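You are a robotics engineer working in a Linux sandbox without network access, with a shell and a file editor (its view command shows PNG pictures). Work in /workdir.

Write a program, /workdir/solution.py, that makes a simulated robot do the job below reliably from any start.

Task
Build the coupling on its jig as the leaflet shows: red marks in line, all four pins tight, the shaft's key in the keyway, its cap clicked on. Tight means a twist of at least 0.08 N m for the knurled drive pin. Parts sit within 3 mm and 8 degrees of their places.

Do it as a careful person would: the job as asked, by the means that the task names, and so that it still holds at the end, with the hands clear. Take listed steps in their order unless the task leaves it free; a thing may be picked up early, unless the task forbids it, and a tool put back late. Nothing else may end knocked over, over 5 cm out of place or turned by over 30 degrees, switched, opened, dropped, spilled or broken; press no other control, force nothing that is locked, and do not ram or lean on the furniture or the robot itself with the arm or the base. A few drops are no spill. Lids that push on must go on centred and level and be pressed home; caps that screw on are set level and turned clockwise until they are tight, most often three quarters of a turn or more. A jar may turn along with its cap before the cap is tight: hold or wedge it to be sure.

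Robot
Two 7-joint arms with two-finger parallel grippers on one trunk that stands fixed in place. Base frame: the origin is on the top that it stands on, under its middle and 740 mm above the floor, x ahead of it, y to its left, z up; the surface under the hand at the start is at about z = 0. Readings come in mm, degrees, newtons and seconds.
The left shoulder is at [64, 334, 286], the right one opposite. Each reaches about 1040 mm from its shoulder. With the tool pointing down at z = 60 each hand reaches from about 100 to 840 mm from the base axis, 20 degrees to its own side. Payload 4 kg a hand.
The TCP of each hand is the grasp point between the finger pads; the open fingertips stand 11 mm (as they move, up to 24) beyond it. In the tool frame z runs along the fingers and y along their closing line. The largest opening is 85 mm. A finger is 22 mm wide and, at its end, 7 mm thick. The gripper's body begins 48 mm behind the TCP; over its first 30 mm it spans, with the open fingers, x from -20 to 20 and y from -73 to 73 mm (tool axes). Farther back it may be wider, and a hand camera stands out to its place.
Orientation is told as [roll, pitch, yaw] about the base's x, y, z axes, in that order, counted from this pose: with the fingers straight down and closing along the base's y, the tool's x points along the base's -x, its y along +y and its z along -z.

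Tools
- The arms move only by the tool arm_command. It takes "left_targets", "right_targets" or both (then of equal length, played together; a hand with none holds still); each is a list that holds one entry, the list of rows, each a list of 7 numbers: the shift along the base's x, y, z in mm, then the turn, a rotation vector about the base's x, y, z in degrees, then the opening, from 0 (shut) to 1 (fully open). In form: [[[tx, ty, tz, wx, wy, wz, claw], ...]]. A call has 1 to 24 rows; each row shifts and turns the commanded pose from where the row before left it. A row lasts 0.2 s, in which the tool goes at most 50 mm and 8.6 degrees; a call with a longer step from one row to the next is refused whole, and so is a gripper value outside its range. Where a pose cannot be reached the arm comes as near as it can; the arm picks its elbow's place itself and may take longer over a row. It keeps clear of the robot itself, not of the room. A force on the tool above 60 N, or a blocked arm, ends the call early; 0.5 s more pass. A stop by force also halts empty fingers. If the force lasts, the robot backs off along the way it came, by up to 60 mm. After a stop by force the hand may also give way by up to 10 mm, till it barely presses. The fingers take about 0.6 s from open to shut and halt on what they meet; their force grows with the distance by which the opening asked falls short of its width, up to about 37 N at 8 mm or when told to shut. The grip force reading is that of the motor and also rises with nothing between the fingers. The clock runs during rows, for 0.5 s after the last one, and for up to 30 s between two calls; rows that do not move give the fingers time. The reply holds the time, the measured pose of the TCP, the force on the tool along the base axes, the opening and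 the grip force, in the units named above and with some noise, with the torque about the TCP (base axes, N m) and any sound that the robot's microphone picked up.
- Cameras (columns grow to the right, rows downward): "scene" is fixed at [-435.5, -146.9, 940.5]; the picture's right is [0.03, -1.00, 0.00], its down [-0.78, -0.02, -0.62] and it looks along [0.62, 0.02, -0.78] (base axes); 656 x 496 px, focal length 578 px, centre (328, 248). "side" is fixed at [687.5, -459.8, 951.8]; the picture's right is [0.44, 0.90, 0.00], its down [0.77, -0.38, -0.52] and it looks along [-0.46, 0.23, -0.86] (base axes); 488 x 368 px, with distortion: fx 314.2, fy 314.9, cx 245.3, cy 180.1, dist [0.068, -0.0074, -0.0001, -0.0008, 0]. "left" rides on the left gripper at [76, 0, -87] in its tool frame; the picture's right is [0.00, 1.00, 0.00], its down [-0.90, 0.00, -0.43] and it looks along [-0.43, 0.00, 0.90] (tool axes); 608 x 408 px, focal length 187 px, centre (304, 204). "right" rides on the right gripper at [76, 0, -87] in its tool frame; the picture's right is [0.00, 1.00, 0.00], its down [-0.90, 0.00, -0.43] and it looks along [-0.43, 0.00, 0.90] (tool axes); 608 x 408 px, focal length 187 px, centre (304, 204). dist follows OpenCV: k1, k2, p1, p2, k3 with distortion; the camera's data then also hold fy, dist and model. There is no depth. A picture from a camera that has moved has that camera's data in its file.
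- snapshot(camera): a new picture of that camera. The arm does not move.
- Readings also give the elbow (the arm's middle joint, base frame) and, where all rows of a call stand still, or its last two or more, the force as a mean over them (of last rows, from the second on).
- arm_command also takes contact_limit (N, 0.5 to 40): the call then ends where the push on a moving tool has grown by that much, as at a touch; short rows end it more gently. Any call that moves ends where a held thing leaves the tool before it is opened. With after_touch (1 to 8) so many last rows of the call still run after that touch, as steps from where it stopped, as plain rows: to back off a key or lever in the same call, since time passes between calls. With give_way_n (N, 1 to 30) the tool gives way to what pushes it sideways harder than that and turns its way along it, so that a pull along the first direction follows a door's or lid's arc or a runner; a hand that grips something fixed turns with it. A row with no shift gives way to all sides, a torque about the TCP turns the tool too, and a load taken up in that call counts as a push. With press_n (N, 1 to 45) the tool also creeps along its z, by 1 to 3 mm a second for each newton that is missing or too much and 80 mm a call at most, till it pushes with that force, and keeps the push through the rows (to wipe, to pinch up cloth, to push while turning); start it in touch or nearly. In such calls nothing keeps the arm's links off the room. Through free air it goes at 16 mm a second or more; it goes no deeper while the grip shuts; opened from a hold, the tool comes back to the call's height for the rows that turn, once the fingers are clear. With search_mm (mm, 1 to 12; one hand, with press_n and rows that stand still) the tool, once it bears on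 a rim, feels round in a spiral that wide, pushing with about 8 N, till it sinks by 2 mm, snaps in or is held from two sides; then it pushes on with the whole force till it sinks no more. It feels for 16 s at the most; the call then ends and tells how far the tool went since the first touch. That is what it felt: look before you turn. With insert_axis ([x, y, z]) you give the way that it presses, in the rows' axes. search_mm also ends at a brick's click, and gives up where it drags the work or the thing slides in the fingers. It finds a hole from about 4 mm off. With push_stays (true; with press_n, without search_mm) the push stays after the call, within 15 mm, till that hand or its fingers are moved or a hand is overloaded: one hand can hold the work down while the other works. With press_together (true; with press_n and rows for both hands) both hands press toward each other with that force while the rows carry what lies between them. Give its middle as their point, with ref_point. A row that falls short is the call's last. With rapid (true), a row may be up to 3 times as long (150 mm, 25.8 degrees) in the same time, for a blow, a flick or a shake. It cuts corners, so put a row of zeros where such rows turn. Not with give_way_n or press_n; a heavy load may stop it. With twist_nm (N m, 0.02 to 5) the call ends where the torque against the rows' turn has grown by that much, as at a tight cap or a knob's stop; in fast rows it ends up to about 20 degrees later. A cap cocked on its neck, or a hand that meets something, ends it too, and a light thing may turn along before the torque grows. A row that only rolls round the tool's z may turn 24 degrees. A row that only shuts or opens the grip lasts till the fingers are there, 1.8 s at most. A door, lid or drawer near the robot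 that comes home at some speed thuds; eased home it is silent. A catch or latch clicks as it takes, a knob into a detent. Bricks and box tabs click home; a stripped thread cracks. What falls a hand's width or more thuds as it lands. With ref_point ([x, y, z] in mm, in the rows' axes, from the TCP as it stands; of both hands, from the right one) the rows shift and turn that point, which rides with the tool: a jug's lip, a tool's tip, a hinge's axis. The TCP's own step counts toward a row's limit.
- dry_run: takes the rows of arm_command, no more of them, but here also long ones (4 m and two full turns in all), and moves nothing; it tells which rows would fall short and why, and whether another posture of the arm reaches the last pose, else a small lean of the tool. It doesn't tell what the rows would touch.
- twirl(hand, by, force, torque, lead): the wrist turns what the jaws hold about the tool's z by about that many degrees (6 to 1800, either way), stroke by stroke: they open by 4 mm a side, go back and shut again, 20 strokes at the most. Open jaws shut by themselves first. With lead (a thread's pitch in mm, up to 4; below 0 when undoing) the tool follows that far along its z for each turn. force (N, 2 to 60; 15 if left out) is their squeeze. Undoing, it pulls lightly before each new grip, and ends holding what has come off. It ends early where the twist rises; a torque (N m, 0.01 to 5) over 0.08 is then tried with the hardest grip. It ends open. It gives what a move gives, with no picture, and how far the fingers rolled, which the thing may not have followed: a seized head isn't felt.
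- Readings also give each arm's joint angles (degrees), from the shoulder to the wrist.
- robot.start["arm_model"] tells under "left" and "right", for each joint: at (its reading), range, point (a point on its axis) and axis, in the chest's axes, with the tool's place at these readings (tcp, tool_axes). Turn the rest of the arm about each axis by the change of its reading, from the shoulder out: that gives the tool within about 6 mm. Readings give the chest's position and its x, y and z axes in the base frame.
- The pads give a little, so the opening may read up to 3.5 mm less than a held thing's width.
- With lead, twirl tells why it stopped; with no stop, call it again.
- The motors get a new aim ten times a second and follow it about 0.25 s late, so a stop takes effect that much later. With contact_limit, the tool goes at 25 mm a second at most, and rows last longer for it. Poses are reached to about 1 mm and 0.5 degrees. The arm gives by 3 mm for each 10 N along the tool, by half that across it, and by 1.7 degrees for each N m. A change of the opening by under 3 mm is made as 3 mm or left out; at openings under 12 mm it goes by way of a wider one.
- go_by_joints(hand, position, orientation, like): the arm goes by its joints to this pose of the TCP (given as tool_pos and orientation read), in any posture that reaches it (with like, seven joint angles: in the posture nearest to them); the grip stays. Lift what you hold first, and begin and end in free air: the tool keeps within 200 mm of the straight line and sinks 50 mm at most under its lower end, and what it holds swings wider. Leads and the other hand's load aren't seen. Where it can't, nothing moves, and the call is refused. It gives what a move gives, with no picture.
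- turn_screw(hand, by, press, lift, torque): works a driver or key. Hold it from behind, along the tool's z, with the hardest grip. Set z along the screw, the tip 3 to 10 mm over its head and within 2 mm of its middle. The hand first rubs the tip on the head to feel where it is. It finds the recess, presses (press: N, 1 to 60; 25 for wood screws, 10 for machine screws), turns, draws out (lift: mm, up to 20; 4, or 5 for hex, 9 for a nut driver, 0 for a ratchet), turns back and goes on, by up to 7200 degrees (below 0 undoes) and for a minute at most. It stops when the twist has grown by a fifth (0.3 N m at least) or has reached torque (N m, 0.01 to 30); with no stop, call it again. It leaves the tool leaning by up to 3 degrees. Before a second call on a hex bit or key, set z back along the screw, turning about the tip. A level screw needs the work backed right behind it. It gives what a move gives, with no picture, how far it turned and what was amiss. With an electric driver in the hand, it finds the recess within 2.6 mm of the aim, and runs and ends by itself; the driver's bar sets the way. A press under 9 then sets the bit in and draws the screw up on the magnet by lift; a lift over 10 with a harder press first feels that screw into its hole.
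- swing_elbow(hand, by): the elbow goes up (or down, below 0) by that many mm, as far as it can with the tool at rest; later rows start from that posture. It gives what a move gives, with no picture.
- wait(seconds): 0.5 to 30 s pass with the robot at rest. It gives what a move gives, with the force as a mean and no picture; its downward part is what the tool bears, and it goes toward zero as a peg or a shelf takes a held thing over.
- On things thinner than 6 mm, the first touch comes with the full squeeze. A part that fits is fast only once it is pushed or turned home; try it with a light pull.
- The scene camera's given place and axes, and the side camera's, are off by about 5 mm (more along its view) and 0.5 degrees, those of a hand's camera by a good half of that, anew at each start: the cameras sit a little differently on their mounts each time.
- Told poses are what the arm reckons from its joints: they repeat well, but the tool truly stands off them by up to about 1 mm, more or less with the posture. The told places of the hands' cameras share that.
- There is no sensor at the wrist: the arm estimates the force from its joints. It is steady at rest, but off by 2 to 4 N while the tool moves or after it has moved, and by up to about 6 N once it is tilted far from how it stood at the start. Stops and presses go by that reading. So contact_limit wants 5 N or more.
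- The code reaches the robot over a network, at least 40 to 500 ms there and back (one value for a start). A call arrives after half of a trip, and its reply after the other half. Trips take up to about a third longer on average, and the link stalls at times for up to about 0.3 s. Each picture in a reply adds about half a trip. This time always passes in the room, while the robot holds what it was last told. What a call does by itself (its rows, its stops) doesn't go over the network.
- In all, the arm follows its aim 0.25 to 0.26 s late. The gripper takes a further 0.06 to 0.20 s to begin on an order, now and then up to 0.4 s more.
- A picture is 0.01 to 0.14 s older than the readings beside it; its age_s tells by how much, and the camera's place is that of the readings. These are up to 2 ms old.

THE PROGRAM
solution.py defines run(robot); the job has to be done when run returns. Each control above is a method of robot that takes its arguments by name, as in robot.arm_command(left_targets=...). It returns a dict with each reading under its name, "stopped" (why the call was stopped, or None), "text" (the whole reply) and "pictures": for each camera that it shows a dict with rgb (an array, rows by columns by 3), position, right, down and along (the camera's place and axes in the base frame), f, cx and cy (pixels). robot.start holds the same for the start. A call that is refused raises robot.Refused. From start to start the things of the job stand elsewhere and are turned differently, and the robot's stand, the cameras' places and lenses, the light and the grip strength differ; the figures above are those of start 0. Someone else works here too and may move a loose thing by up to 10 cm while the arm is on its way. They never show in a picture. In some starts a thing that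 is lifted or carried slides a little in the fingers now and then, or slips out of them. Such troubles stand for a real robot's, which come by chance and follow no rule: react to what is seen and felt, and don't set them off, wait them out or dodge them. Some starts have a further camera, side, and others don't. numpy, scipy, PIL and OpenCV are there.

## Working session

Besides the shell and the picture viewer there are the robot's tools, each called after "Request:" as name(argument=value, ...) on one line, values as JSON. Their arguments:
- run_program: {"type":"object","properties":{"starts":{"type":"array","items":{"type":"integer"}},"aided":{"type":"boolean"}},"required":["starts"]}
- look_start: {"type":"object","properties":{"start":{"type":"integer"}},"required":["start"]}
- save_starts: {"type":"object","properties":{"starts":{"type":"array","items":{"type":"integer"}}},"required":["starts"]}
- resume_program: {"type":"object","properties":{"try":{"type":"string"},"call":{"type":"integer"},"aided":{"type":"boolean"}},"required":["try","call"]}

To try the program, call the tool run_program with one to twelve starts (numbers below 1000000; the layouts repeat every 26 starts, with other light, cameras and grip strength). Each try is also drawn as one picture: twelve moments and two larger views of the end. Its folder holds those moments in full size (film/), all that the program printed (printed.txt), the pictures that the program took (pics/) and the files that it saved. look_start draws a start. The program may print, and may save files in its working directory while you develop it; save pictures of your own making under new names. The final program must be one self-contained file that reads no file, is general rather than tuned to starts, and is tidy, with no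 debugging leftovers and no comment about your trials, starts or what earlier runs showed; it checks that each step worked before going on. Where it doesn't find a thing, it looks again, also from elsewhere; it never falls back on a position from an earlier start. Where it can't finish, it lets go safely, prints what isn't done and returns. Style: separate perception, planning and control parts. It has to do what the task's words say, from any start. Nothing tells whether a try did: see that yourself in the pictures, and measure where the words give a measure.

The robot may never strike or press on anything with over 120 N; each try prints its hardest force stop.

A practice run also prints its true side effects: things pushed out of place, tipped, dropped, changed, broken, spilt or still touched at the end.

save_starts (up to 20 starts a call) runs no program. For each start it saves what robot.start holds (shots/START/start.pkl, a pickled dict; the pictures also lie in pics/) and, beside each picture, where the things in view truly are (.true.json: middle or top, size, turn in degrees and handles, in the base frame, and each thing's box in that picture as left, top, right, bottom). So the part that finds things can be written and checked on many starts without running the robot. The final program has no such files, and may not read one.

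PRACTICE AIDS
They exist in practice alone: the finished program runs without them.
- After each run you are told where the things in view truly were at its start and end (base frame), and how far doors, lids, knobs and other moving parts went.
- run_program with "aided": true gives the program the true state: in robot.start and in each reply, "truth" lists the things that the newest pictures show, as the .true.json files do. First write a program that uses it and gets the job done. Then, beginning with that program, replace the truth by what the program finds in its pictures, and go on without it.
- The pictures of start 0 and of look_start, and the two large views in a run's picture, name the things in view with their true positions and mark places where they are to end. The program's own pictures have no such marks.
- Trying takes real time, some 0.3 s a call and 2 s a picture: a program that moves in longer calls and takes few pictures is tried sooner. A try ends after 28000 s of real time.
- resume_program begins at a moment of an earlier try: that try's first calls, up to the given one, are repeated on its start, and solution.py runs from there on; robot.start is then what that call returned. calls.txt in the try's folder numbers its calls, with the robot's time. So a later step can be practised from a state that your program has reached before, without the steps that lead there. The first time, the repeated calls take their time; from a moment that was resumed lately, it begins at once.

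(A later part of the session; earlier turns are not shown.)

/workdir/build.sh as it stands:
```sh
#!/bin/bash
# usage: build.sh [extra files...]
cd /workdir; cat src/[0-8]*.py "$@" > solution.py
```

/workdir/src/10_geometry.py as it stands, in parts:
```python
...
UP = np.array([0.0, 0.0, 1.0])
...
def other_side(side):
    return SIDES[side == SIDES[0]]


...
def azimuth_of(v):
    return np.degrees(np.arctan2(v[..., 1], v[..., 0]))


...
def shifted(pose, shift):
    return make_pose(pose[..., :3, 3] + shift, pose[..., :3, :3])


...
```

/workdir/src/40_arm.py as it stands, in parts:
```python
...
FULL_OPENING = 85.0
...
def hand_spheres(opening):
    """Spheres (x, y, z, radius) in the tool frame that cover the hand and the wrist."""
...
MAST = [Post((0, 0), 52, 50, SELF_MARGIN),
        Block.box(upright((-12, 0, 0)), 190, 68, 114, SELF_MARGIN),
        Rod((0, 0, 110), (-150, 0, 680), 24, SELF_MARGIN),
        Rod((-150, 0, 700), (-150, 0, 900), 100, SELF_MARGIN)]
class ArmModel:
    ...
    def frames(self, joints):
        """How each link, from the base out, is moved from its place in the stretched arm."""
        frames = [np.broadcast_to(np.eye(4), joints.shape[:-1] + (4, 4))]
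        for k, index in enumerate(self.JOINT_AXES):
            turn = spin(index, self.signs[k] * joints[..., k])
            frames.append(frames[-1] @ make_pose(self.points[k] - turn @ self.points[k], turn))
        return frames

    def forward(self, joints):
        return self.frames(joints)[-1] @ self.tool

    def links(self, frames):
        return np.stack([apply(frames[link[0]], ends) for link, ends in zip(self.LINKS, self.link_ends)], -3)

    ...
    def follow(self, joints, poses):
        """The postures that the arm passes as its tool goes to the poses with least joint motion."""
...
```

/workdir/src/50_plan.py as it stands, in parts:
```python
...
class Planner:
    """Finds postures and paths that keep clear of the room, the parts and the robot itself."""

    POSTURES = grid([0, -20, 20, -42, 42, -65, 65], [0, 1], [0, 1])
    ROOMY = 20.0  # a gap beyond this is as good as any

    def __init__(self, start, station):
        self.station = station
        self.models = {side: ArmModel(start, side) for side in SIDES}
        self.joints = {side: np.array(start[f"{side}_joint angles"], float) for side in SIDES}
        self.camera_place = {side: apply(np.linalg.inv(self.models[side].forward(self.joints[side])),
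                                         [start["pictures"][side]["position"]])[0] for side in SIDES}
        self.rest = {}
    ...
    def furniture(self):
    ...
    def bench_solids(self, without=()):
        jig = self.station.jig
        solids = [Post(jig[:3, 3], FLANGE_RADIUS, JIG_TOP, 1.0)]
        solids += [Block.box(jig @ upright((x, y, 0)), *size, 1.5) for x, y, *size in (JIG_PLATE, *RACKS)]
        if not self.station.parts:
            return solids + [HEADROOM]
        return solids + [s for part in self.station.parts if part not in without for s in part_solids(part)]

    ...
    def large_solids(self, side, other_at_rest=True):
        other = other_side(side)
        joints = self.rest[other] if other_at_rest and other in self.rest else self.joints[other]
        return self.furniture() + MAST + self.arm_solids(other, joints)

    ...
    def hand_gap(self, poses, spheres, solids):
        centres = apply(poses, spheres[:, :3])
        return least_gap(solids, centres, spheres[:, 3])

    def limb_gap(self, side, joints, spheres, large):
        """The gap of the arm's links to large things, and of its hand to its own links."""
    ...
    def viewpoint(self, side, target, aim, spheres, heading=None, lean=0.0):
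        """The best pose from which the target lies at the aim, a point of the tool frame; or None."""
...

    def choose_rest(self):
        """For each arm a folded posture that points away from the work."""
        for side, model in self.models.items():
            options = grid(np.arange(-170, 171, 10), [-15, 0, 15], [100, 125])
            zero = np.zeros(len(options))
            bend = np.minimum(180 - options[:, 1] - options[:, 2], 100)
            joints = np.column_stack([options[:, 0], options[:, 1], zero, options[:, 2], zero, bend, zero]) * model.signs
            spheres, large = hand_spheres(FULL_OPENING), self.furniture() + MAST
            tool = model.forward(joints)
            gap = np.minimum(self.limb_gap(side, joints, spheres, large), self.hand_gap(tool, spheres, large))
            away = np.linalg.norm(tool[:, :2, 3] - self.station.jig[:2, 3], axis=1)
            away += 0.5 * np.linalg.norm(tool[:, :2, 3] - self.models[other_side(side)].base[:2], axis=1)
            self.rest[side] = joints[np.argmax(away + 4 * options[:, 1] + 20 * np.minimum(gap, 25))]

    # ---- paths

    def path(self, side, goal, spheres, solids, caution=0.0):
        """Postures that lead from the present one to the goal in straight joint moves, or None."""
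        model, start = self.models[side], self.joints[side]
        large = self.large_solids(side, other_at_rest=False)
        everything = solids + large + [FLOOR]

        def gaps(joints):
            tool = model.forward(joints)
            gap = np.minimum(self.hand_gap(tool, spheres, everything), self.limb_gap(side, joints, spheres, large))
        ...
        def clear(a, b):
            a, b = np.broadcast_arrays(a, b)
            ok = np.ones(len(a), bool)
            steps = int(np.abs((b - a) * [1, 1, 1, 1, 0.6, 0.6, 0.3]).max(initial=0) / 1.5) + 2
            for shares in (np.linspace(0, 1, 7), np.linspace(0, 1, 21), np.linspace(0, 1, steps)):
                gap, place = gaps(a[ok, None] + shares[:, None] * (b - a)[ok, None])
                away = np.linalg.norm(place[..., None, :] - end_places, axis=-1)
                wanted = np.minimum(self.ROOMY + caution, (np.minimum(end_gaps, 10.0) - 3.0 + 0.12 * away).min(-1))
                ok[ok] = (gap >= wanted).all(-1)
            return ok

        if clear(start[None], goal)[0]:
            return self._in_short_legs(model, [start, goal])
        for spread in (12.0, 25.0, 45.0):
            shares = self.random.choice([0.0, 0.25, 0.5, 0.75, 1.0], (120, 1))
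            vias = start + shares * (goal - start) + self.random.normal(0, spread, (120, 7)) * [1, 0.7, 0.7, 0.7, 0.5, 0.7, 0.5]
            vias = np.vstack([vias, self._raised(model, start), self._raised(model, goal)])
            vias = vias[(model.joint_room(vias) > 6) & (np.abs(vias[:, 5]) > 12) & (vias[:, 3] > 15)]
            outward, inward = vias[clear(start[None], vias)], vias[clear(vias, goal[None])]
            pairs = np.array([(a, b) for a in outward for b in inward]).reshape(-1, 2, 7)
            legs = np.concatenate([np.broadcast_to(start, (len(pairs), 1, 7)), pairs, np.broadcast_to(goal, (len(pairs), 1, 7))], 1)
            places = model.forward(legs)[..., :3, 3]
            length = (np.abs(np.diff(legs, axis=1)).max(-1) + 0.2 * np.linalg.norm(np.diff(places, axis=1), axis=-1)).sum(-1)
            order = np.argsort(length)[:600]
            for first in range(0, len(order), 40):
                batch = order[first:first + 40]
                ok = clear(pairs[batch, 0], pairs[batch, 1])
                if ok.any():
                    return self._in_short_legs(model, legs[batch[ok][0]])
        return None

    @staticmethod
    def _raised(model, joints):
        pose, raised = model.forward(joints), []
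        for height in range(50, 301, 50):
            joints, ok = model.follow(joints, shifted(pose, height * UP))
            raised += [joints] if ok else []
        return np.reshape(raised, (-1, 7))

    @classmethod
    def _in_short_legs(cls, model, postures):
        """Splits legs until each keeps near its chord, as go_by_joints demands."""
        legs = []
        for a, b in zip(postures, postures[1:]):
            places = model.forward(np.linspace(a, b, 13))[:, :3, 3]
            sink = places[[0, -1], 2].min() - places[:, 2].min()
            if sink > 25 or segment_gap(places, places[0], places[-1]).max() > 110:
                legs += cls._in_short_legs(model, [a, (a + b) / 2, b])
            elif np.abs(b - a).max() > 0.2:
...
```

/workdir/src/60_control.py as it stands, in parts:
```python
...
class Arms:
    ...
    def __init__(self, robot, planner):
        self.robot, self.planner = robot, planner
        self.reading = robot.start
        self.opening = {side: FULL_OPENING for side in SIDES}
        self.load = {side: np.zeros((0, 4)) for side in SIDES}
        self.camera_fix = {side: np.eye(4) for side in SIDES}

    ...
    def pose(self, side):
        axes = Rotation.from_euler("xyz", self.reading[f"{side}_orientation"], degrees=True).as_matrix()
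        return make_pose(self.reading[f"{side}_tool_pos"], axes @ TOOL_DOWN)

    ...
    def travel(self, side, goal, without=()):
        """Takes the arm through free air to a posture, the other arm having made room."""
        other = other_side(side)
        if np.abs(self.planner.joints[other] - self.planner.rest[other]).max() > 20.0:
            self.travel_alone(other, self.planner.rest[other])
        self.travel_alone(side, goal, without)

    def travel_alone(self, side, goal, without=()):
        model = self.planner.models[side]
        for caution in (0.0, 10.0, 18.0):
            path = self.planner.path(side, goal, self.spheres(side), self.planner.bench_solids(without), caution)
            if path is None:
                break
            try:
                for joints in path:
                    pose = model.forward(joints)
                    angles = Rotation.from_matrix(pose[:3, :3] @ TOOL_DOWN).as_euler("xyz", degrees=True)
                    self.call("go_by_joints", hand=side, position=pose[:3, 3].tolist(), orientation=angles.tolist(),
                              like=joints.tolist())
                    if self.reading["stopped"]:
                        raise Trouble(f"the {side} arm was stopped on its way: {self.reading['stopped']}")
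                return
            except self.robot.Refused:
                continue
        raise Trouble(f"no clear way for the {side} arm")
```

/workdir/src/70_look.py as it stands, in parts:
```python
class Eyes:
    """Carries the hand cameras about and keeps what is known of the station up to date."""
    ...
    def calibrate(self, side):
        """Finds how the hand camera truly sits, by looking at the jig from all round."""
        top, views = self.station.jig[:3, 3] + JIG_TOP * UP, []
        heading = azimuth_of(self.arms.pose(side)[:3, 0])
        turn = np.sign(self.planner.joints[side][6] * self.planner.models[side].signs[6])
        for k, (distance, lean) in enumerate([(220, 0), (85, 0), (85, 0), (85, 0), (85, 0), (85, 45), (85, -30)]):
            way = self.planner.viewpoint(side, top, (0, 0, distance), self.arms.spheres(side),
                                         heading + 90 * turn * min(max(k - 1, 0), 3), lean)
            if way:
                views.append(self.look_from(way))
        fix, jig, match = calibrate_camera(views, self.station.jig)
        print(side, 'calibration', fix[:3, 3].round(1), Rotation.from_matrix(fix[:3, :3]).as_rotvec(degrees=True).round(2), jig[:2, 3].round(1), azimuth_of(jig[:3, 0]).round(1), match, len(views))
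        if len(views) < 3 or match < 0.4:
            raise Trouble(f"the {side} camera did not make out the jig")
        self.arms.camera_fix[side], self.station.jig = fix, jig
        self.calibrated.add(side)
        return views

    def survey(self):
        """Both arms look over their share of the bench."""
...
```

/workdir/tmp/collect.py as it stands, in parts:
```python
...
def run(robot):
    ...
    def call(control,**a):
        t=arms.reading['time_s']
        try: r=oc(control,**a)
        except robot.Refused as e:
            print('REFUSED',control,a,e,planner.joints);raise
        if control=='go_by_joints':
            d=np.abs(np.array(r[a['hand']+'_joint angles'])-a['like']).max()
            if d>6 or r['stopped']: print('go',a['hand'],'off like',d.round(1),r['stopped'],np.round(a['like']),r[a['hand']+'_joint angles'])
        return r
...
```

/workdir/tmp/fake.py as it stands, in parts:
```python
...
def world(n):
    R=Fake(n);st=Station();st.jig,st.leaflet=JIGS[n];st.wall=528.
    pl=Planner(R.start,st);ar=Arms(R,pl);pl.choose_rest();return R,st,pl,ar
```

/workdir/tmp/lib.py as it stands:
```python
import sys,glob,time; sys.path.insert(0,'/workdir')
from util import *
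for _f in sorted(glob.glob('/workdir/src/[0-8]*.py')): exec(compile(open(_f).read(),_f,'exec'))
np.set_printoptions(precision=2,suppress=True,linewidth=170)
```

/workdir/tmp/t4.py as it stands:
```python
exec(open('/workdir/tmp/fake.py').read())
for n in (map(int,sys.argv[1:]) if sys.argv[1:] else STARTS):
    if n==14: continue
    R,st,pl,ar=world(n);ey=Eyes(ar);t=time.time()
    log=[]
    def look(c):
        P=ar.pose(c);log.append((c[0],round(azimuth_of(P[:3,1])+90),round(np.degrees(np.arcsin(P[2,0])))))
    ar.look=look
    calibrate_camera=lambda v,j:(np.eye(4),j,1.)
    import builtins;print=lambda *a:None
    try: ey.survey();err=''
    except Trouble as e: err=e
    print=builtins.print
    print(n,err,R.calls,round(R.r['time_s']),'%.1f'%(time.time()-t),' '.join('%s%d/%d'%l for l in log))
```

```bash
cd /workdir; python3 - <<'E'
p='src/50_plan.py';s=open(p).read()
a=s.index('    def choose_rest(self):');b=s.index('    # ---- paths')
s=s[:a]+'''    def choose_rest(self):
        """For each arm a high, folded posture that it can swing to and that points away from the work."""
        spheres, large = hand_spheres(FULL_OPENING), self.furniture() + MAST
        for side, model in self.models.items():
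            swings = np.arange(-160, 161, 5.0)
            joints = np.array([[[swing, lean, 0, bend, 0, 100, 0] for swing in swings]
                               for lean, bend in ((-20, 90), (-10, 80), (0, 75))]) * model.signs
            tool = model.forward(joints)
            gap = np.minimum(self.limb_gap(side, joints, spheres, large), self.hand_gap(tool, spheres, large))
            blocked = np.cumsum(gap < self.ROOMY, axis=1)
            now = np.argmin(np.abs(joints[0, :, 0] - self.joints[side][0]))
            free = (blocked == blocked[:, now, None]) & (gap >= self.ROOMY)
            elbow = model.links(model.frames(joints))[..., 4, 0, :]
            away = sum(np.minimum(*(np.linalg.norm((p - busy)[..., :2], axis=-1) for p in (tool[..., :3, 3], elbow)))
                       for busy in (self.station.jig[:3, 3], self.models[other_side(side)].base))
            score = away - np.abs(swings - swings[now]) / 2 + 1000 * free + gap
            self.rest[side] = joints[np.unravel_index(np.argmax(score), score.shape)]

'''+s[b:]
open(p,'w').write(s)
p='src/70_look.py';s=open(p).read()
a=s.index("        heading = azimuth_of(self.arms.pose(side)[:3, 0])");b=s.index("            if way:\n")
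s=s[:a]+'''        heading = azimuth_of(top - self.planner.models[side].base)
        for turn, distance, lean in ((-135, 85, 0), (-45, 85, 0), (0, 85, 45), (0, 220, 0), (45, 85, 0), (135, 85, 0), (135, 85, -30)):
            way = self.planner.viewpoint(side, top, (0, 0, distance), self.arms.spheres(side), heading + turn, lean)
'''+s[b:]
open(p,'w').write(s)
E
sed -i 's/print(n,err,/print(n,err,pl.rest["left"][:2],pl.rest["right"][:2],/' tmp/t4.py; python3 tmp/t4.py
```

```text
0 no clear way for the left arm [ -0. -20.] [-30. -10.] 28 125 4.4 r255/0 r-15/0 r90/60 r30/0 r75/0 r165/0 r150/-30 r0/-15 r-45/0 r0/0 r165/0 l165/0 l240/0 l270/45 l-75/0 l-30/0 l60/0 l60/-30 l0/0 l-30/0
1  [ -5. -10.] [  0. -10.] 34 142 4.1 l165/0 l255/0 l270/15 l-60/0 l-15/0 l75/0 l60/-30 l75/0 l120/0 l195/15 l-60/-30 l45/-30 r-60/0 r30/0 r60/30 r75/0 r120/0 r210/0 r210/-15 r180/0 r150/0 r165/15
2  [-10. -10.] [-10. -20.] 34 150 3.9 l165/0 l255/0 l255/60 l-60/0 l-15/0 l75/0 l60/-30 l90/0 l120/0 l195/15 l-75/15 r-60/0 r30/0 r60/30 r75/0 r120/0 r210/0 r210/-15 r180/0 r180/0 r150/0 r120/15
3  [ -5. -20.] [-40.   0.] 29 122 4.1 r240/0 r-30/0 r0/15 r15/0 r60/0 r150/0 r135/-30 r0/0 r-75/0 r-60/0 r-15/0 l165/0 l255/0 l-75/45 l-60/0 l-15/0 l75/0 l75/-30 l0/0 l15/-15 l-45/-15 l75/0
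4  [ -5. -10.] [-10.   0.] 31 143 5.3 r255/0 r-15/0 r-30/45 r30/0 r75/0 r165/0 r135/-30 r-45/0 r240/0 r195/0 r135/0 l150/0 l240/0 l-75/45 l-75/0 l-30/0 l60/0 l60/-30 l0/0 l-45/0 l225/15 l225/0
5  [ -5. -20.] [-35.   0.] 33 133 6.3 r240/0 r-30/0 r-15/15 r15/0 r60/0 r150/0 r135/-30 r0/0 r270/0 r-75/0 r-45/0 r120/0 l165/0 l255/0 l-75/45 l-60/0 l-15/0 l75/0 l75/-30 l0/0 l15/-15 l-60/-15
6  [-20.   0.] [ -5. -10.] 32 145 4.2 l210/15 l-60/-15 l-75/60 l-15/0 l30/0 l120/15 l90/-30 l15/0 l75/0 l120/0 l195/0 r-60/0 r30/0 r60/45 r75/0 r120/0 r210/0 r210/-30 r135/0 r90/0 r90/0 r135/15
7  [ -5. -10.] [-10.   0.] 30 138 4.0 r255/0 r-15/0 r90/60 r30/0 r75/0 r165/0 r135/-30 r-30/0 r255/0 r195/0 r105/0 l150/0 l240/0 l-75/45 l-75/0 l-30/0 l60/0 l60/-30 l0/0 l-45/0 l225/15 l-45/0
8  [ -5. -10.] [-30. -10.] 30 141 3.8 r255/0 r-15/0 r90/60 r30/0 r75/0 r165/0 r135/-30 r-45/0 r240/0 r195/0 r135/0 l150/0 l240/0 l-75/45 l-75/0 l-30/0 l60/0 l60/-30 l0/0 l-45/0 l210/15 l210/0
9  [ -0. -20.] [-40.   0.] 31 127 4.4 r240/0 r-30/0 r30/15 r15/0 r60/0 r150/0 r135/-30 r0/0 r-75/0 r-60/0 r-30/0 r135/0 l165/0 l255/0 l-75/45 l-60/0 l-15/0 l75/0 l75/-30 l0/0 l15/-15 l-45/-15
10 no clear way for the left arm [ -5. -20.] [-30. -10.] 28 122 3.6 r255/0 r-15/0 r90/60 r30/0 r75/0 r165/0 r150/-30 r120/0 r-60/0 r255/0 l165/0 l240/0 l270/45 l-75/0 l-30/0 l60/0 l60/-30 l0/0 l-45/0
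11  [-15. -10.] [ -5. -20.] 35 165 5.7 l195/15 l-75/-15 l-90/60 l-30/0 l15/-15 l105/15 l75/-45 l135/0 l90/-45 l120/0 l60/0 l180/0 r-60/0 r30/0 r75/45 r75/0 r105/0 r210/0 r210/-30 r135/0 r90/0 r90/0
12  [ -0. -20.] [-40.   0.] 31 127 4.1 r240/0 r-30/0 r-15/15 r15/0 r60/0 r150/0 r135/-30 r0/0 r-75/0 r-60/0 r-30/0 r135/0 l165/0 l255/0 l-75/45 l-60/0 l-15/0 l75/0 l75/-30 l0/0 l15/-15 l-45/-15
13  [ -0. -20.] [-40.   0.] 30 125 4.0 r240/0 r-30/0 r-15/15 r15/0 r60/0 r150/0 r135/-30 r0/0 r-75/0 r-60/0 r-30/0 r135/0 l165/0 l255/0 l-75/45 l-60/0 l-15/0 l75/0 l75/-30 l0/0 l15/-15 l-45/-15
15  [ -5. -20.] [-10. -10.] 32 148 4.4 r-90/0 r0/0 r105/60 r45/0 r90/0 r180/0 r165/-30 r135/0 r105/0 r60/0 r150/15 l150/0 l240/0 l270/30 l-75/0 l-30/0 l60/0 l60/-30 l0/0 l255/0 l75/-30 l75/0
16  [ -0. -20.] [-40.   0.] 28 121 3.6 r240/0 r-30/0 r-15/15 r15/0 r60/0 r150/0 r135/-30 r0/0 r-75/0 r-60/0 r-30/0 l165/0 l255/0 l-75/45 l-60/0 l-15/0 l75/0 l75/-30 l0/0 l-60/15 l-45/-15 l60/0
17  [ -5. -10.] [-10. -20.] 28 131 2.4 l165/0 l255/0 l255/60 l-60/0 l-15/0 l75/0 l60/-30 l90/0 l120/0 l195/15 l270/15 r-60/0 r30/0 r60/30 r75/0 r120/0 r210/0 r210/-15 r210/0 r195/0 r165/0 r150/30
18  [ -0. -20.] [-40.   0.] 29 123 4.1 r240/0 r-30/0 r-15/15 r15/0 r60/0 r150/0 r135/-30 r0/0 r-75/0 r-60/0 r-30/0 l165/0 l255/0 l-75/45 l-60/0 l-15/0 l75/0 l75/-30 l0/0 l15/-15 l-45/-15 l60/0
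20  [-15. -10.] [-10. -10.] 29 125 2.1 l165/0 l255/0 l-60/15 l-60/0 l-15/0 l75/0 l60/-30 l0/0 l75/0 l75/-15 l225/15 r-75/0 r15/0 r60/30 r60/0 r105/0 r195/0 r195/-30 r150/0 r90/0 r30/0 r60/0
21  [  5. -20.] [-15.   0.] 31 130 6.2 r255/15 r-30/0 r75/60 r15/0 r60/0 r150/0 r135/-30 r0/0 r0/-15 r-30/0 r15/0 r180/0 l150/0 l240/0 l-75/45 l-75/0 l-30/0 l60/0 l60/-30 l0/0 l-75/15 l-75/-15
22  [ 10. -10.] [  0. -20.] 35 167 5.6 l165/15 l255/-15 l240/60 l-60/0 l-15/-15 l75/15 l45/-45 l30/-15 l90/0 l210/0 l210/-30 l240/0 r-60/0 r30/0 r75/30 r75/0 r120/15 r210/0 r210/-15 r210/15 r210/0 r195/0
23  [ -5. -20.] [-40.   0.] 33 132 5.4 r240/0 r-30/0 r-15/15 r15/0 r60/0 r150/0 r135/-30 r0/0 r270/0 r-75/0 r-45/0 r120/0 l165/0 l255/0 l-75/45 l-60/0 l-15/0 l75/0 l75/-30 l0/0 l15/-15 l-45/-15
24  [-25. -10.] [ -5. -10.] 31 143 2.5 l180/0 l270/0 l270/60 l-45/0 l0/0 l90/0 l75/-30 l60/0 l120/0 l180/0 l-75/0 r-60/0 r30/0 r60/30 r75/0 r120/0 r210/0 r210/-30 r120/0 r75/0 r30/0 r150/15
25  [ -5. -20.] [-40.   0.] 32 128 5.3 r240/0 r-30/0 r-15/15 r15/0 r60/0 r150/0 r135/-30 r0/0 r-75/0 r-60/0 r-30/0 r135/0 l165/0 l255/0 l-75/45 l-60/0 l-15/0 l75/0 l75/-30 l0/0 l15/-15 l-45/-15
```

```bash
cd /workdir; python3 - <<'E'
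p='src/50_plan.py';s=open(p).read()
a=s.index('            away = sum(np.minimum(');b=s.index('            self.rest[side] = joints[np.unravel')
s=s[:a]+'''            intrusion = sum(np.exp(-np.linalg.norm((point - busy)[..., :2], axis=-1) / 200)
                            for point in (tool[..., :3, 3], elbow)
                            for busy in (self.station.jig[:3, 3], self.models[other_side(side)].base))
            score = 10 * free + gap / 400 - intrusion - np.abs(swings - swings[now]) / 1500
'''+s[b:]
open(p,'w').write(s)
E
cat > tmp/t5.py <<'E'
exec(open('/workdir/tmp/fake.py').read())
for n in STARTS:
    if n==14: continue
    R,st,pl,ar=world(n);print(n,pl.rest['left'][:2],pl.rest['right'][:2],end='; ')
print()
for n in (0,10):
    R,st,pl,ar=world(n);ey=Eyes(ar);ar.look=lambda c:None
    calibrate_camera=lambda v,j:(np.eye(4),j,1.)
    op=pl.path
    def path(side,goal,*a):
        r=op(side,goal,*a)
        if r is None: print(side,pl.joints[side].round(),goal.round(),pl.models[side].forward(pl.joints[side])[:3,3],pl.models[side].forward(goal)[:3,3])
        return r
    pl.path=path
    try: ey.survey()
    except Trouble as e: print(e)
E
python3 tmp/t5.py
```

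```text
0 [ -0. -20.] [-135.    0.]; 1 [-105.    0.] [-65.   0.]; 2 [-115.    0.] [-55.   0.]; 3 [ -0. -20.] [-135.    0.]; 4 [-40.   0.] [-140.    0.]; 5 [ -0. -20.] [-140.    0.]; 6 [-150.    0.] [-35.   0.]; 7 [-45.   0.] [-140.    0.]; 8 [-40.   0.] [-140.    0.]; 9 [ -0. -20.] [-140.    0.]; 10 [ -0. -20.] [-130.    0.]; 11 [-145.    0.] [-40.   0.]; 12 [ -0. -20.] [-140.    0.]; 13 [ -0. -20.] [-140.    0.]; 15 [-50.   0.] [-125.    0.]; 16 [ -0. -20.] [-140.    0.]; 17 [-115.    0.] [-55.   0.]; 18 [ -0. -20.] [-140.    0.]; 20 [-105.    0.] [-65.   0.]; 21 [ 15. -20.] [-145.    0.]; 22 [-125.    0.] [-45.   0.]; 23 [ -0. -20.] [-140.    0.]; 24 [-130.    0.] [-50.   0.]; 25 [ -0. -20.] [-140.    0.]; 
right calibration [0. 0. 0.] [0. 0. 0.] [ 260. -198.] -135.0 1.0 7
left calibration [0. 0. 0.] [0. 0. 0.] [ 260. -198.] -135.0 1.0 7
left [ 92.  30.   0.  81.   0.  69. -62.] [150.  26.   0.  99.  27.  73.  48.] [  38.77 -173.43  230.  ] [-188.11   35.26  216.69]
no clear way for the left arm
right calibration [0. 0. 0.] [0. 0. 0.] [ 266. -188.] -135.0 1.0 7
left calibration [0. 0. 0.] [0. 0. 0.] [ 266. -188.] -135.0 1.0 7
left [ 91.  28.   0.  85.   0.  68. -46.] [151.  25.   0. 101.  27.  73.  47.] [  50.33 -156.18  230.  ] [-182.11   45.26  216.69]
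no clear way for the left arm
```

```bash
cd /workdir; python3 - <<'E'
p='src/50_plan.py';s=open(p).read()
s=s.replace("vias = np.vstack([vias, self._raised(model, start), self._raised(model, goal)])","vias = np.vstack([vias, self._withdrawn(model, start), self._withdrawn(model, goal)])")
a=s.index('    @staticmethod\n    def _raised');b=s.index('    @classmethod\n    def _in_short_legs')
s=s[:a]+'''    def _withdrawn(self, model, joints):
        """Postures near this one with the tool raised or the arm folded."""
        postures = [[joints[0], lean, 0, bend, 0, np.copysign(100, joints[5]), joints[6]] for lean, bend in self.FOLDS]
        pose = model.forward(joints)
        for height in range(50, 301, 50):
            joints, ok = model.follow(joints, shifted(pose, height * UP))
            postures += [joints] if ok else []
        return np.array(postures)

'''+s[b:]
s=s.replace("for lean, bend in ((-20, 90), (-10, 80), (0, 75))]) * model.signs","for lean, bend in self.FOLDS]) * model.signs")
s=s.replace("    ROOMY = 20.0","    FOLDS = ((-28, 100), (-20, 90), (-10, 80), (0, 75))  # shoulder and elbow angles that keep the hand high and near\n    ROOMY = 20.0")
open(p,'w').write(s)
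E
python3 -c "
exec(open('/workdir/tmp/fake.py').read())
R,st,pl,ar=world(0)
for m in pl.models.values(): print(m.signs,m.low,m.high,m.hand)
"; python3 tmp/t4.py | cut -c1-60
```

```text
[-1.  1.  1.  1.  1.  1.  1.] [-175. -126. -175.    2. -175. -117. -175.] [175. 126. 175. 145. 175. 117. 175.] 309.4999907787842
[ 1.  1. -1.  1. -1.  1. -1.] [-175. -126. -175.    2. -175. -117. -175.] [175. 126. 175. 145. 175. 117. 175.] 309.50024892011515
0 no clear way for the left arm [ 15. -28.] [-135.    0.] 36
1  [-105.    0.] [-65.   0.] 38 155 4.8 l165/0 l255/0 l270/1
2  [-115.    0.] [-55.   0.] 38 156 5.6 l165/0 l255/0 l255/6
3  [ 25. -28.] [-135.    0.] 31 129 4.3 r240/0 r-30/0 r0/15 
4  [-40.   0.] [-140.    0.] 34 155 5.1 r255/0 r-15/0 r-30/4
5  [ 25. -28.] [-140.    0.] 33 138 5.0 r240/0 r-30/0 r-15/1
6  [-150.    0.] [ 25. -28.] 33 153 3.3 l210/15 l-60/-15 l-7
7  [-45.   0.] [-140.    0.] 32 146 3.1 r255/0 r-15/0 r90/60
8  [-40.   0.] [-140.    0.] 33 152 3.8 r255/0 r-15/0 r90/60
9  [ 25. -28.] [-140.    0.] 31 128 4.2 r240/0 r-30/0 r30/15
10  [ 15. -28.] [-130.    0.] 38 164 5.9 r255/0 r-15/0 r90/6
11  [-145.    0.] [-40.   0.] 35 171 5.6 l195/15 l-75/-15 l-
12  [ 25. -28.] [-140.    0.] 34 136 4.3 r240/0 r-30/0 r-15/
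13  [ 25. -28.] [-140.    0.] 31 128 4.3 r240/0 r-30/0 r-15/
15  [-50.   0.] [-125.    0.] 34 156 3.8 r-90/0 r0/0 r105/60
16  [ 25. -28.] [-140.    0.] 29 126 3.5 r240/0 r-30/0 r-15/
17  [-115.    0.] [-55.   0.] 30 140 2.4 l165/0 l255/0 l255/
18  [ 25. -28.] [-140.    0.] 30 128 4.0 r240/0 r-30/0 r-15/
20  [-105.    0.] [-65.   0.] 33 134 2.2 l165/0 l255/0 l-60/
21  [ 20. -28.] [-145.    0.] 33 139 4.8 r255/15 r-30/0 r75/
22  [-125.    0.] [-45.   0.] 45 188 7.3 l165/15 l255/-15 l2
23  [ 25. -28.] [-140.    0.] 34 138 4.2 r240/0 r-30/0 r-15/
24  [-130.    0.] [-50.   0.] 34 151 2.3 l180/0 l270/0 l270/
25  [ 25. -28.] [-140.    0.] 34 135 3.9 r240/0 r-30/0 r-15/
```

```bash
cd /workdir; cat > tmp/t5.py <<'E'
exec(open('/workdir/tmp/fake.py').read())
for n in (0,):
    R,st,pl,ar=world(n);ey=Eyes(ar);ar.look=lambda c:None
    calibrate_camera=lambda v,j:(np.eye(4),j,1.)
    op=pl.path
    def path(side,goal,*a):
        r=op(side,goal,*a)
        if r is None:
            m=pl.models[side];print(side,pl.joints[side].round(),goal.round(),m.forward(pl.joints[side])[:3,3],m.forward(goal)[:3,3])
            large=pl.large_solids(side,False);sp=a[0]
            for q0 in (pl.joints[side],goal):
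              for v in pl._withdrawn(m,q0)[:4]:
                Q=np.linspace(q0,v,12);print(pl.hand_gap(m.forward(Q),sp,large).round(),pl.limb_gap(side,Q,sp,large).round())
        return r
    pl.path=path
    try: ey.survey()
    except Trouble as e: print(e)
E
python3 tmp/t5.py
```

```text
right calibration [0. 0. 0.] [0. 0. 0.] [ 260. -198.] -135.0 1.0 7
left calibration [0. 0. 0.] [0. 0. 0.] [ 260. -198.] -135.0 1.0 7
left [150.  26.   0.  99.  27.  73.  48.] [ 58.  47.   0.  49.   0.  84. -43.] [-188.11   35.26  216.69] [ 388.83 -196.01  230.  ]
[40. 40. 40. 40. 40. 40. 38. 40. 40. 40. 40. 40.] [40. 40. 40. 40. 24. 17. 20. 33. 40. 40. 40. 10.]
[40. 40. 40. 40. 40. 35. 28. 30. 39. 40. 40. 40.] [40. 40. 40. 40. 26. 14. 11. 17. 30. 40. 40. 40.]
[40. 40. 40. 40. 40. 39. 27. 21. 22. 30. 40. 40.] [40. 40. 40. 40. 33. 18.  9.  8. 11. 19. 31. 40.]
[40. 40. 40. 40. 40. 40. 40. 29. 22. 21. 24. 28.] [40. 40. 40. 40. 40. 32. 20. 12.  8.  7.  8. 12.]
[40. 40. 40. 40. 40. 40. 40. 40. 40. 40. 40. 40.] [40. 40. 40. 40. 40. 40. 40. 40. 40. 40. 40. 40.]
[40. 40. 40. 40. 40. 40. 40. 40. 40. 40. 40. 40.] [40. 40. 40. 40. 40. 40. 40. 40. 40. 40. 40. 40.]
[40. 40. 40. 40. 40. 40. 40. 40. 40. 40. 40. 40.] [40. 40. 40. 40. 40. 40. 40. 40. 40. 40. 40. 40.]
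[40. 40. 40. 40. 40. 40. 40. 40. 40. 40. 40. 40.] [40. 40. 40. 40. 40. 40. 40. 40. 40. 40. 40. 40.]
no clear way for the left arm
```

```bash
cd /workdir; python3 - <<'E'
p='src/50_plan.py';s=open(p).read()
s=s.replace("def path(self, side, goal, spheres, solids, caution=0.0):","def path(self, side, goal, spheres, solids, clearance):")
s=s.replace("np.minimum(self.ROOMY + caution, (np","np.minimum(clearance, (np")
open(p,'w').write(s)
p='src/60_control.py';s=open(p).read()
s=s.replace('''        for caution in (0.0, 10.0, 18.0):
            path = self.planner.path(side, goal, self.spheres(side), self.planner.bench_solids(without), caution)
            if path is None:
                break
''','''        for clearance in (20.0, 10.0, 35.0, 4.0):
            path = self.planner.path(side, goal, self.spheres(side), self.planner.bench_solids(without), clearance)
            if path is None:
                continue
''')
open(p,'w').write(s)
E
python3 tmp/t4.py 0 10| cut -c1-60; ./build.sh tmp/collect.py
```

```text
0  [ 15. -28.] [-135.    0.] 39 163 8.4 r255/0 r-15/0 r90/60
10  [ 15. -28.] [-130.    0.] 38 164 5.7 r255/0 r-15/0 r90/6
```

Request:
run_program(starts=[0,14], aided=true)

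```text
start 0: the program ran to its end; ended at 277 s after 108 calls; force stops 0; side effects: none; picture: runs/007_start0/film.png
truly, at the start (base frame, mm): buffer bush middle [101.0, -235.0, 12.0], turned 129.0 degrees; buffer bush middle [178.0, -277.0, 12.0], turned 96.0 degrees; buffer bush middle [496.0, -204.0, 12.0], turned 83.0 degrees; buffer bush middle [475.0, -379.0, 12.0], turned -118.0 degrees; centring spigot middle [11.0, -179.0, 17.0], turned 35.0 degrees; bronze spacer middle [243.0, -33.0, 5.0], turned -54.0 degrees; coupling flange middle [-4.0, 194.0, 15.0], turned 73.0 degrees; keyed shaft middle [180.0, -47.0, 38.0], turned 50.0 degrees; shaft cap middle [184.0, 48.0, 9.0], turned 22.0 degrees; knurled drive pin middle [438.0, -160.0, 9.0], turned 92.0 degrees; knurled drive pin middle [190.0, -140.0, 15.0], turned 111.0 degrees; knurled drive pin middle [529.0, -483.0, 9.0], turned 51.0 degrees; knurled drive pin middle [360.0, -299.0, 9.0], turned 156.0 degrees; leaflet middle [531.0, -36.0, 133.0], turned -43.0 degrees
truly, at the end (base frame, mm): buffer bush middle [101.0, -235.0, 12.0], turned 129.0 degrees; buffer bush middle [178.0, -277.0, 12.0], turned 96.0 degrees; buffer bush middle [496.0, -204.0, 12.0], turned 83.0 degrees; buffer bush middle [475.0, -379.0, 12.0], turned -118.0 degrees; centring spigot middle [11.0, -179.0, 17.0], turned 35.0 degrees; bronze spacer middle [243.0, -33.0, 5.0], turned -54.0 degrees; coupling flange middle [-4.0, 194.0, 15.0], turned 73.0 degrees; keyed shaft middle [180.0, -47.0, 38.0], turned 50.0 degrees; shaft cap middle [184.0, 48.0, 9.0], turned 22.0 degrees; knurled drive pin middle [438.0, -160.0, 9.0], turned 92.0 degrees; knurled drive pin middle [190.0, -140.0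, 15.0], turned 111.0 degrees; knurled drive pin middle [529.0, -483.0, 9.0], turned 51.0 degrees; knurled drive pin middle [360.0, -299.0, 9.0], turned 156.0 degrees; coupling carton middle [905.0, -283.0, 65.0], turned -48.0 degrees; leaflet middle [531.0, -36.0, 133.0], turned -43.0 degrees; buffer box middle [219.0, 417.0, 26.0], turned -37.0 degrees
rest {'left': array([ 15., -28.,   0., 100.,   0., 100.,   0.]), 'right': array([-135.,    0.,   -0.,   75.,   -0.,  100.,   -0.])} 1.2601648880000003
right calibration [-2.  -0.5 -3.4] [ 0.04 -0.27  0.23] [ 260.3 -191.6] -134.9 0.7159333618111918 7
go right off like 8.1 None [-84.   6.  -4.  82.  -0.  95.  13.] [-77.7, 6.2, 4.3, 81.8, -1.5, 95.4, 14.6]
go right off like 16.9 None [-135.    0.    0.   75.    0.  100.   -0.] [-118.1, -0.6, 16.7, 75.6, 0.3, 99.9, -0.2]
go left off like 6.4 None [42.  7. -0. 88.  0. 81. 63.] [36.1, 7.1, -6.6, 87.5, 0.9, 81.5, 62.3]
left calibration [4.4 0.3 6.3] [-0.16  0.43  0.31] [ 261.7 -190.9] -135.1 0.841648590021692 7
go left off like 8.6 None [ 157.  -10.    0.   80.    0.  100. -138.] [148.0, -9.8, -6.2, 79.6, -1.5, 100.3, -136.3]
go left off like 8.8 None [ 156.  -28.    0.  100.    0.  100. -138.] [147.1, -28.1, -2.7, 100.0, -2.3, 100.1, -132.5]
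surveyed 164.7 13.777687726
go right off like 9.6 None [ 81.   0.   0.  75.   0. 100.  65.] [70.9, 0.1, -9.6, 74.8, 0.1, 99.9, 65.0]
end 276.7 21.582979914

start 14: the program ran to its end; ended at 418 s after 149 calls; force stops 0; side effects: none; picture: runs/007_start14/film.png
truly, at the start (base frame, mm): buffer bush middle [163.0, -23.0, 12.0], turned -126.0 degrees; buffer bush middle [-58.0, 129.0, 12.0], turned 112.0 degrees; buffer bush middle [42.0, 123.0, 12.0], turned -156.0 degrees; buffer bush middle [242.0, 14.0, 12.0], turned 31.0 degrees; centring spigot middle [264.0, 377.0, 17.0], turned -177.0 degrees; bronze spacer middle [296.0, 242.0, 5.0], turned 166.0 degrees; coupling flange middle [10.0, 555.0, 15.0], turned 71.0 degrees; keyed shaft middle [-65.0, 341.0, 38.0], turned -156.0 degrees; shaft cap middle [275.0, 332.0, 9.0], turned 51.0 degrees; knurled drive pin middle [6.0, 203.0, 9.0], turned 107.0 degrees; knurled drive pin middle [219.0, -69.0, 9.0], turned 53.0 degrees; knurled drive pin middle [277.0, 105.0, 9.0], turned -46.0 degrees; knurled drive pin middle [138.0, -152.0, 9.0], turned 75.0 degrees; buffer box middle [550.0, 640.0, 26.0], turned -82.0 degrees; leaflet middle [472.0, 219.0, 133.0], turned -83.0 degrees
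truly, at the end (base frame, mm): buffer bush middle [163.0, -23.0, 12.0], turned -126.0 degrees; buffer bush middle [-58.0, 129.0, 12.0], turned 112.0 degrees; buffer bush middle [42.0, 123.0, 12.0], turned -156.0 degrees; buffer bush middle [242.0, 14.0, 12.0], turned 31.0 degrees; centring spigot middle [264.0, 377.0, 17.0], turned -177.0 degrees; bronze spacer middle [296.0, 242.0, 5.0], turned 166.0 degrees; coupling flange middle [10.0, 555.0, 15.0], turned 71.0 degrees; keyed shaft middle [-65.0, 341.0, 38.0], turned -156.0 degrees; shaft cap middle [275.0, 332.0, 9.0], turned 51.0 degrees; knurled drive pin middle [6.0, 203.0, 9.0], turned 107.0 degrees; knurled drive pin middle [219.0, -69.0, 9.0], turned 53.0 degrees; knurled drive pin middle [277.0, 105.0, 9.0], turned -46.0 degrees; knurled drive pin middle [138.0, -152.0, 9.0], turned 75.0 degrees; leaflet middle [472.0, 219.0, 133.0], turned -83.0 degrees
.    0.  100.    0.] [-103.4, -0.5, 21.7, 75.5, 0.0, 100.1, 0.3]
go left off like 21.7 None [-125.    0.    0.   75.    0.  100.    0.] [-103.4, -0.5, 21.7, 75.5, 0.0, 100.1, 0.3]
go left off like 21.7 None [-125.    0.    0.   75.    0.  100.    0.] [-103.4, -0.5, 21.7, 75.5, 0.0, 100.1, 0.3]
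go left off like 21.7 None [-125.    0.    0.   75.    0.  100.    0.] [-103.4, -0.5, 21.7, 75.5, 0.0, 100.1, 0.3]
go left off like 21.7 None [-125.    0.    0.   75.    0.  100.    0.] [-103.4, -0.5, 21.7, 75.5, 0.0, 100.1, 0.3]
right calibration [-1.8  0.7 -3.2] [-0.1   0.03  0.58] [150. 180.] 179.8 0.7875536480686696 7
go left off like 21.7 None [-125.    0.    0.   75.    0.  100.    0.] [-103.4, -0.5, 21.7, 75.5, 0.0, 100.1, 0.3]
go left off like 21.7 None [-125.    0.    0.   75.    0.  100.    0.] [-103.4, -0.5, 21.7, 75.5, 0.0, 100.1, 0.3]
go left off like 21.7 None [-125.    0.    0.   75.    0.  100.    0.] [-103.4, -0.5, 21.7, 75.5, 0.0, 100.1, 0.3]
go left off like 21.7 None [-125.    0.    0.   75.    0.  100.    0.] [-103.4, -0.5, 21.7, 75.5, 0.0, 100.1, 0.3]
surveyed 233.1 18.229858915
go right off like 9.9 None [-45.   0.  -0.  75.  -0. 100.  -0.] [-35.4, -0.1, 9.9, 75.0, -0.2, 100.3, 0.3]
go left off like 7.3 None [-157.    8.    0.  141.    8.   45.   16.] [-150.2, 7.6, 7.3, 141.5, 7.0, 45.2, 17.0]
go left off like 6.2 None [-93.   4.  -5.  91. -17.  87.  31.] [-86.9, 4.3, 1.5, 90.6, -17.1, 86.8, 31.5]
go left off like 23.9 None [-125.    0.    0.   75.    0.  100.    0.] [-101.1, -0.6, 23.7, 75.5, 0.3, 100.2, -0.3]
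go left off like 24.0 None [-125.    0.    0.   75.    0.  100.    0.] [-101.0, -0.6, 23.6, 75.5, 0.4, 100.2, -0.3]
go left off like 24.0 None [-125.    0.    0.   75.    0.  100.    0.] [-101.0, -0.6, 23.6, 75.5, 0.4, 100.2, -0.3]
go left off like 24.0 None [-125.    0.    0.   75.    0.  100.    0.] [-101.0, -0.6, 23.6, 75.5, 0.4, 100.2, -0.3]
go left off like 24.0 None [-125.    0.    0.   75.    0.  100.    0.] [-101.0, -0.6, 23.6, 75.5, 0.4, 100.2, -0.3]
go left off like 24.1 None [-125.    0.    0.   75.    0.  100.    0.] [-100.9, -0.6, 23.6, 75.5, 0.4, 100.2, -0.3]
go left off like 24.1 None [-125.    0.    0.   75.    0.  100.    0.] [-100.9, -0.6, 23.6, 75.5, 0.4, 100.2, -0.3]
go left off like 24.1 None [-125.    0.    0.   75.    0.  100.    0.] [-100.9, -0.6, 23.7, 75.5, 0.4, 100.2, -0.3]
go left off like 24.1 None [-125.    0.    0.   75.    0.  100.    0.] [-100.9, -0.6, 23.7, 75.5, 0.4, 100.2, -0.3]
end 416.9 30.872911636
```

```bash
cd /workdir; python3 - <<'E'
p='src/50_plan.py';s=open(p).read()
s=s.replace("(-10, 80), (0, 75))","(-10, 80), (8, 72))")
open(p,'w').write(s)
p='src/60_control.py';s=open(p).read()
s=s.replace('''        if np.abs(self.planner.joints[other] - self.planner.rest[other]).max() > 20.0:
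            self.travel_alone(other, self.planner.rest[other])
        self.travel_alone(side, goal, without)
''','''        if other not in self.resting:
            self.travel_alone(other, self.planner.rest[other])
        self.resting = {other}
        self.travel_alone(side, goal, without)
''')
s=s.replace('''        self.camera_fix = {side''','''        self.resting = set()
        self.camera_fix = {side''')
open(p,'w').write(s)
E
sed -i 's/if d>6 or/if d>12 or/' tmp/collect.py; ./build.sh tmp/collect.py
```

```text
(no output)
```

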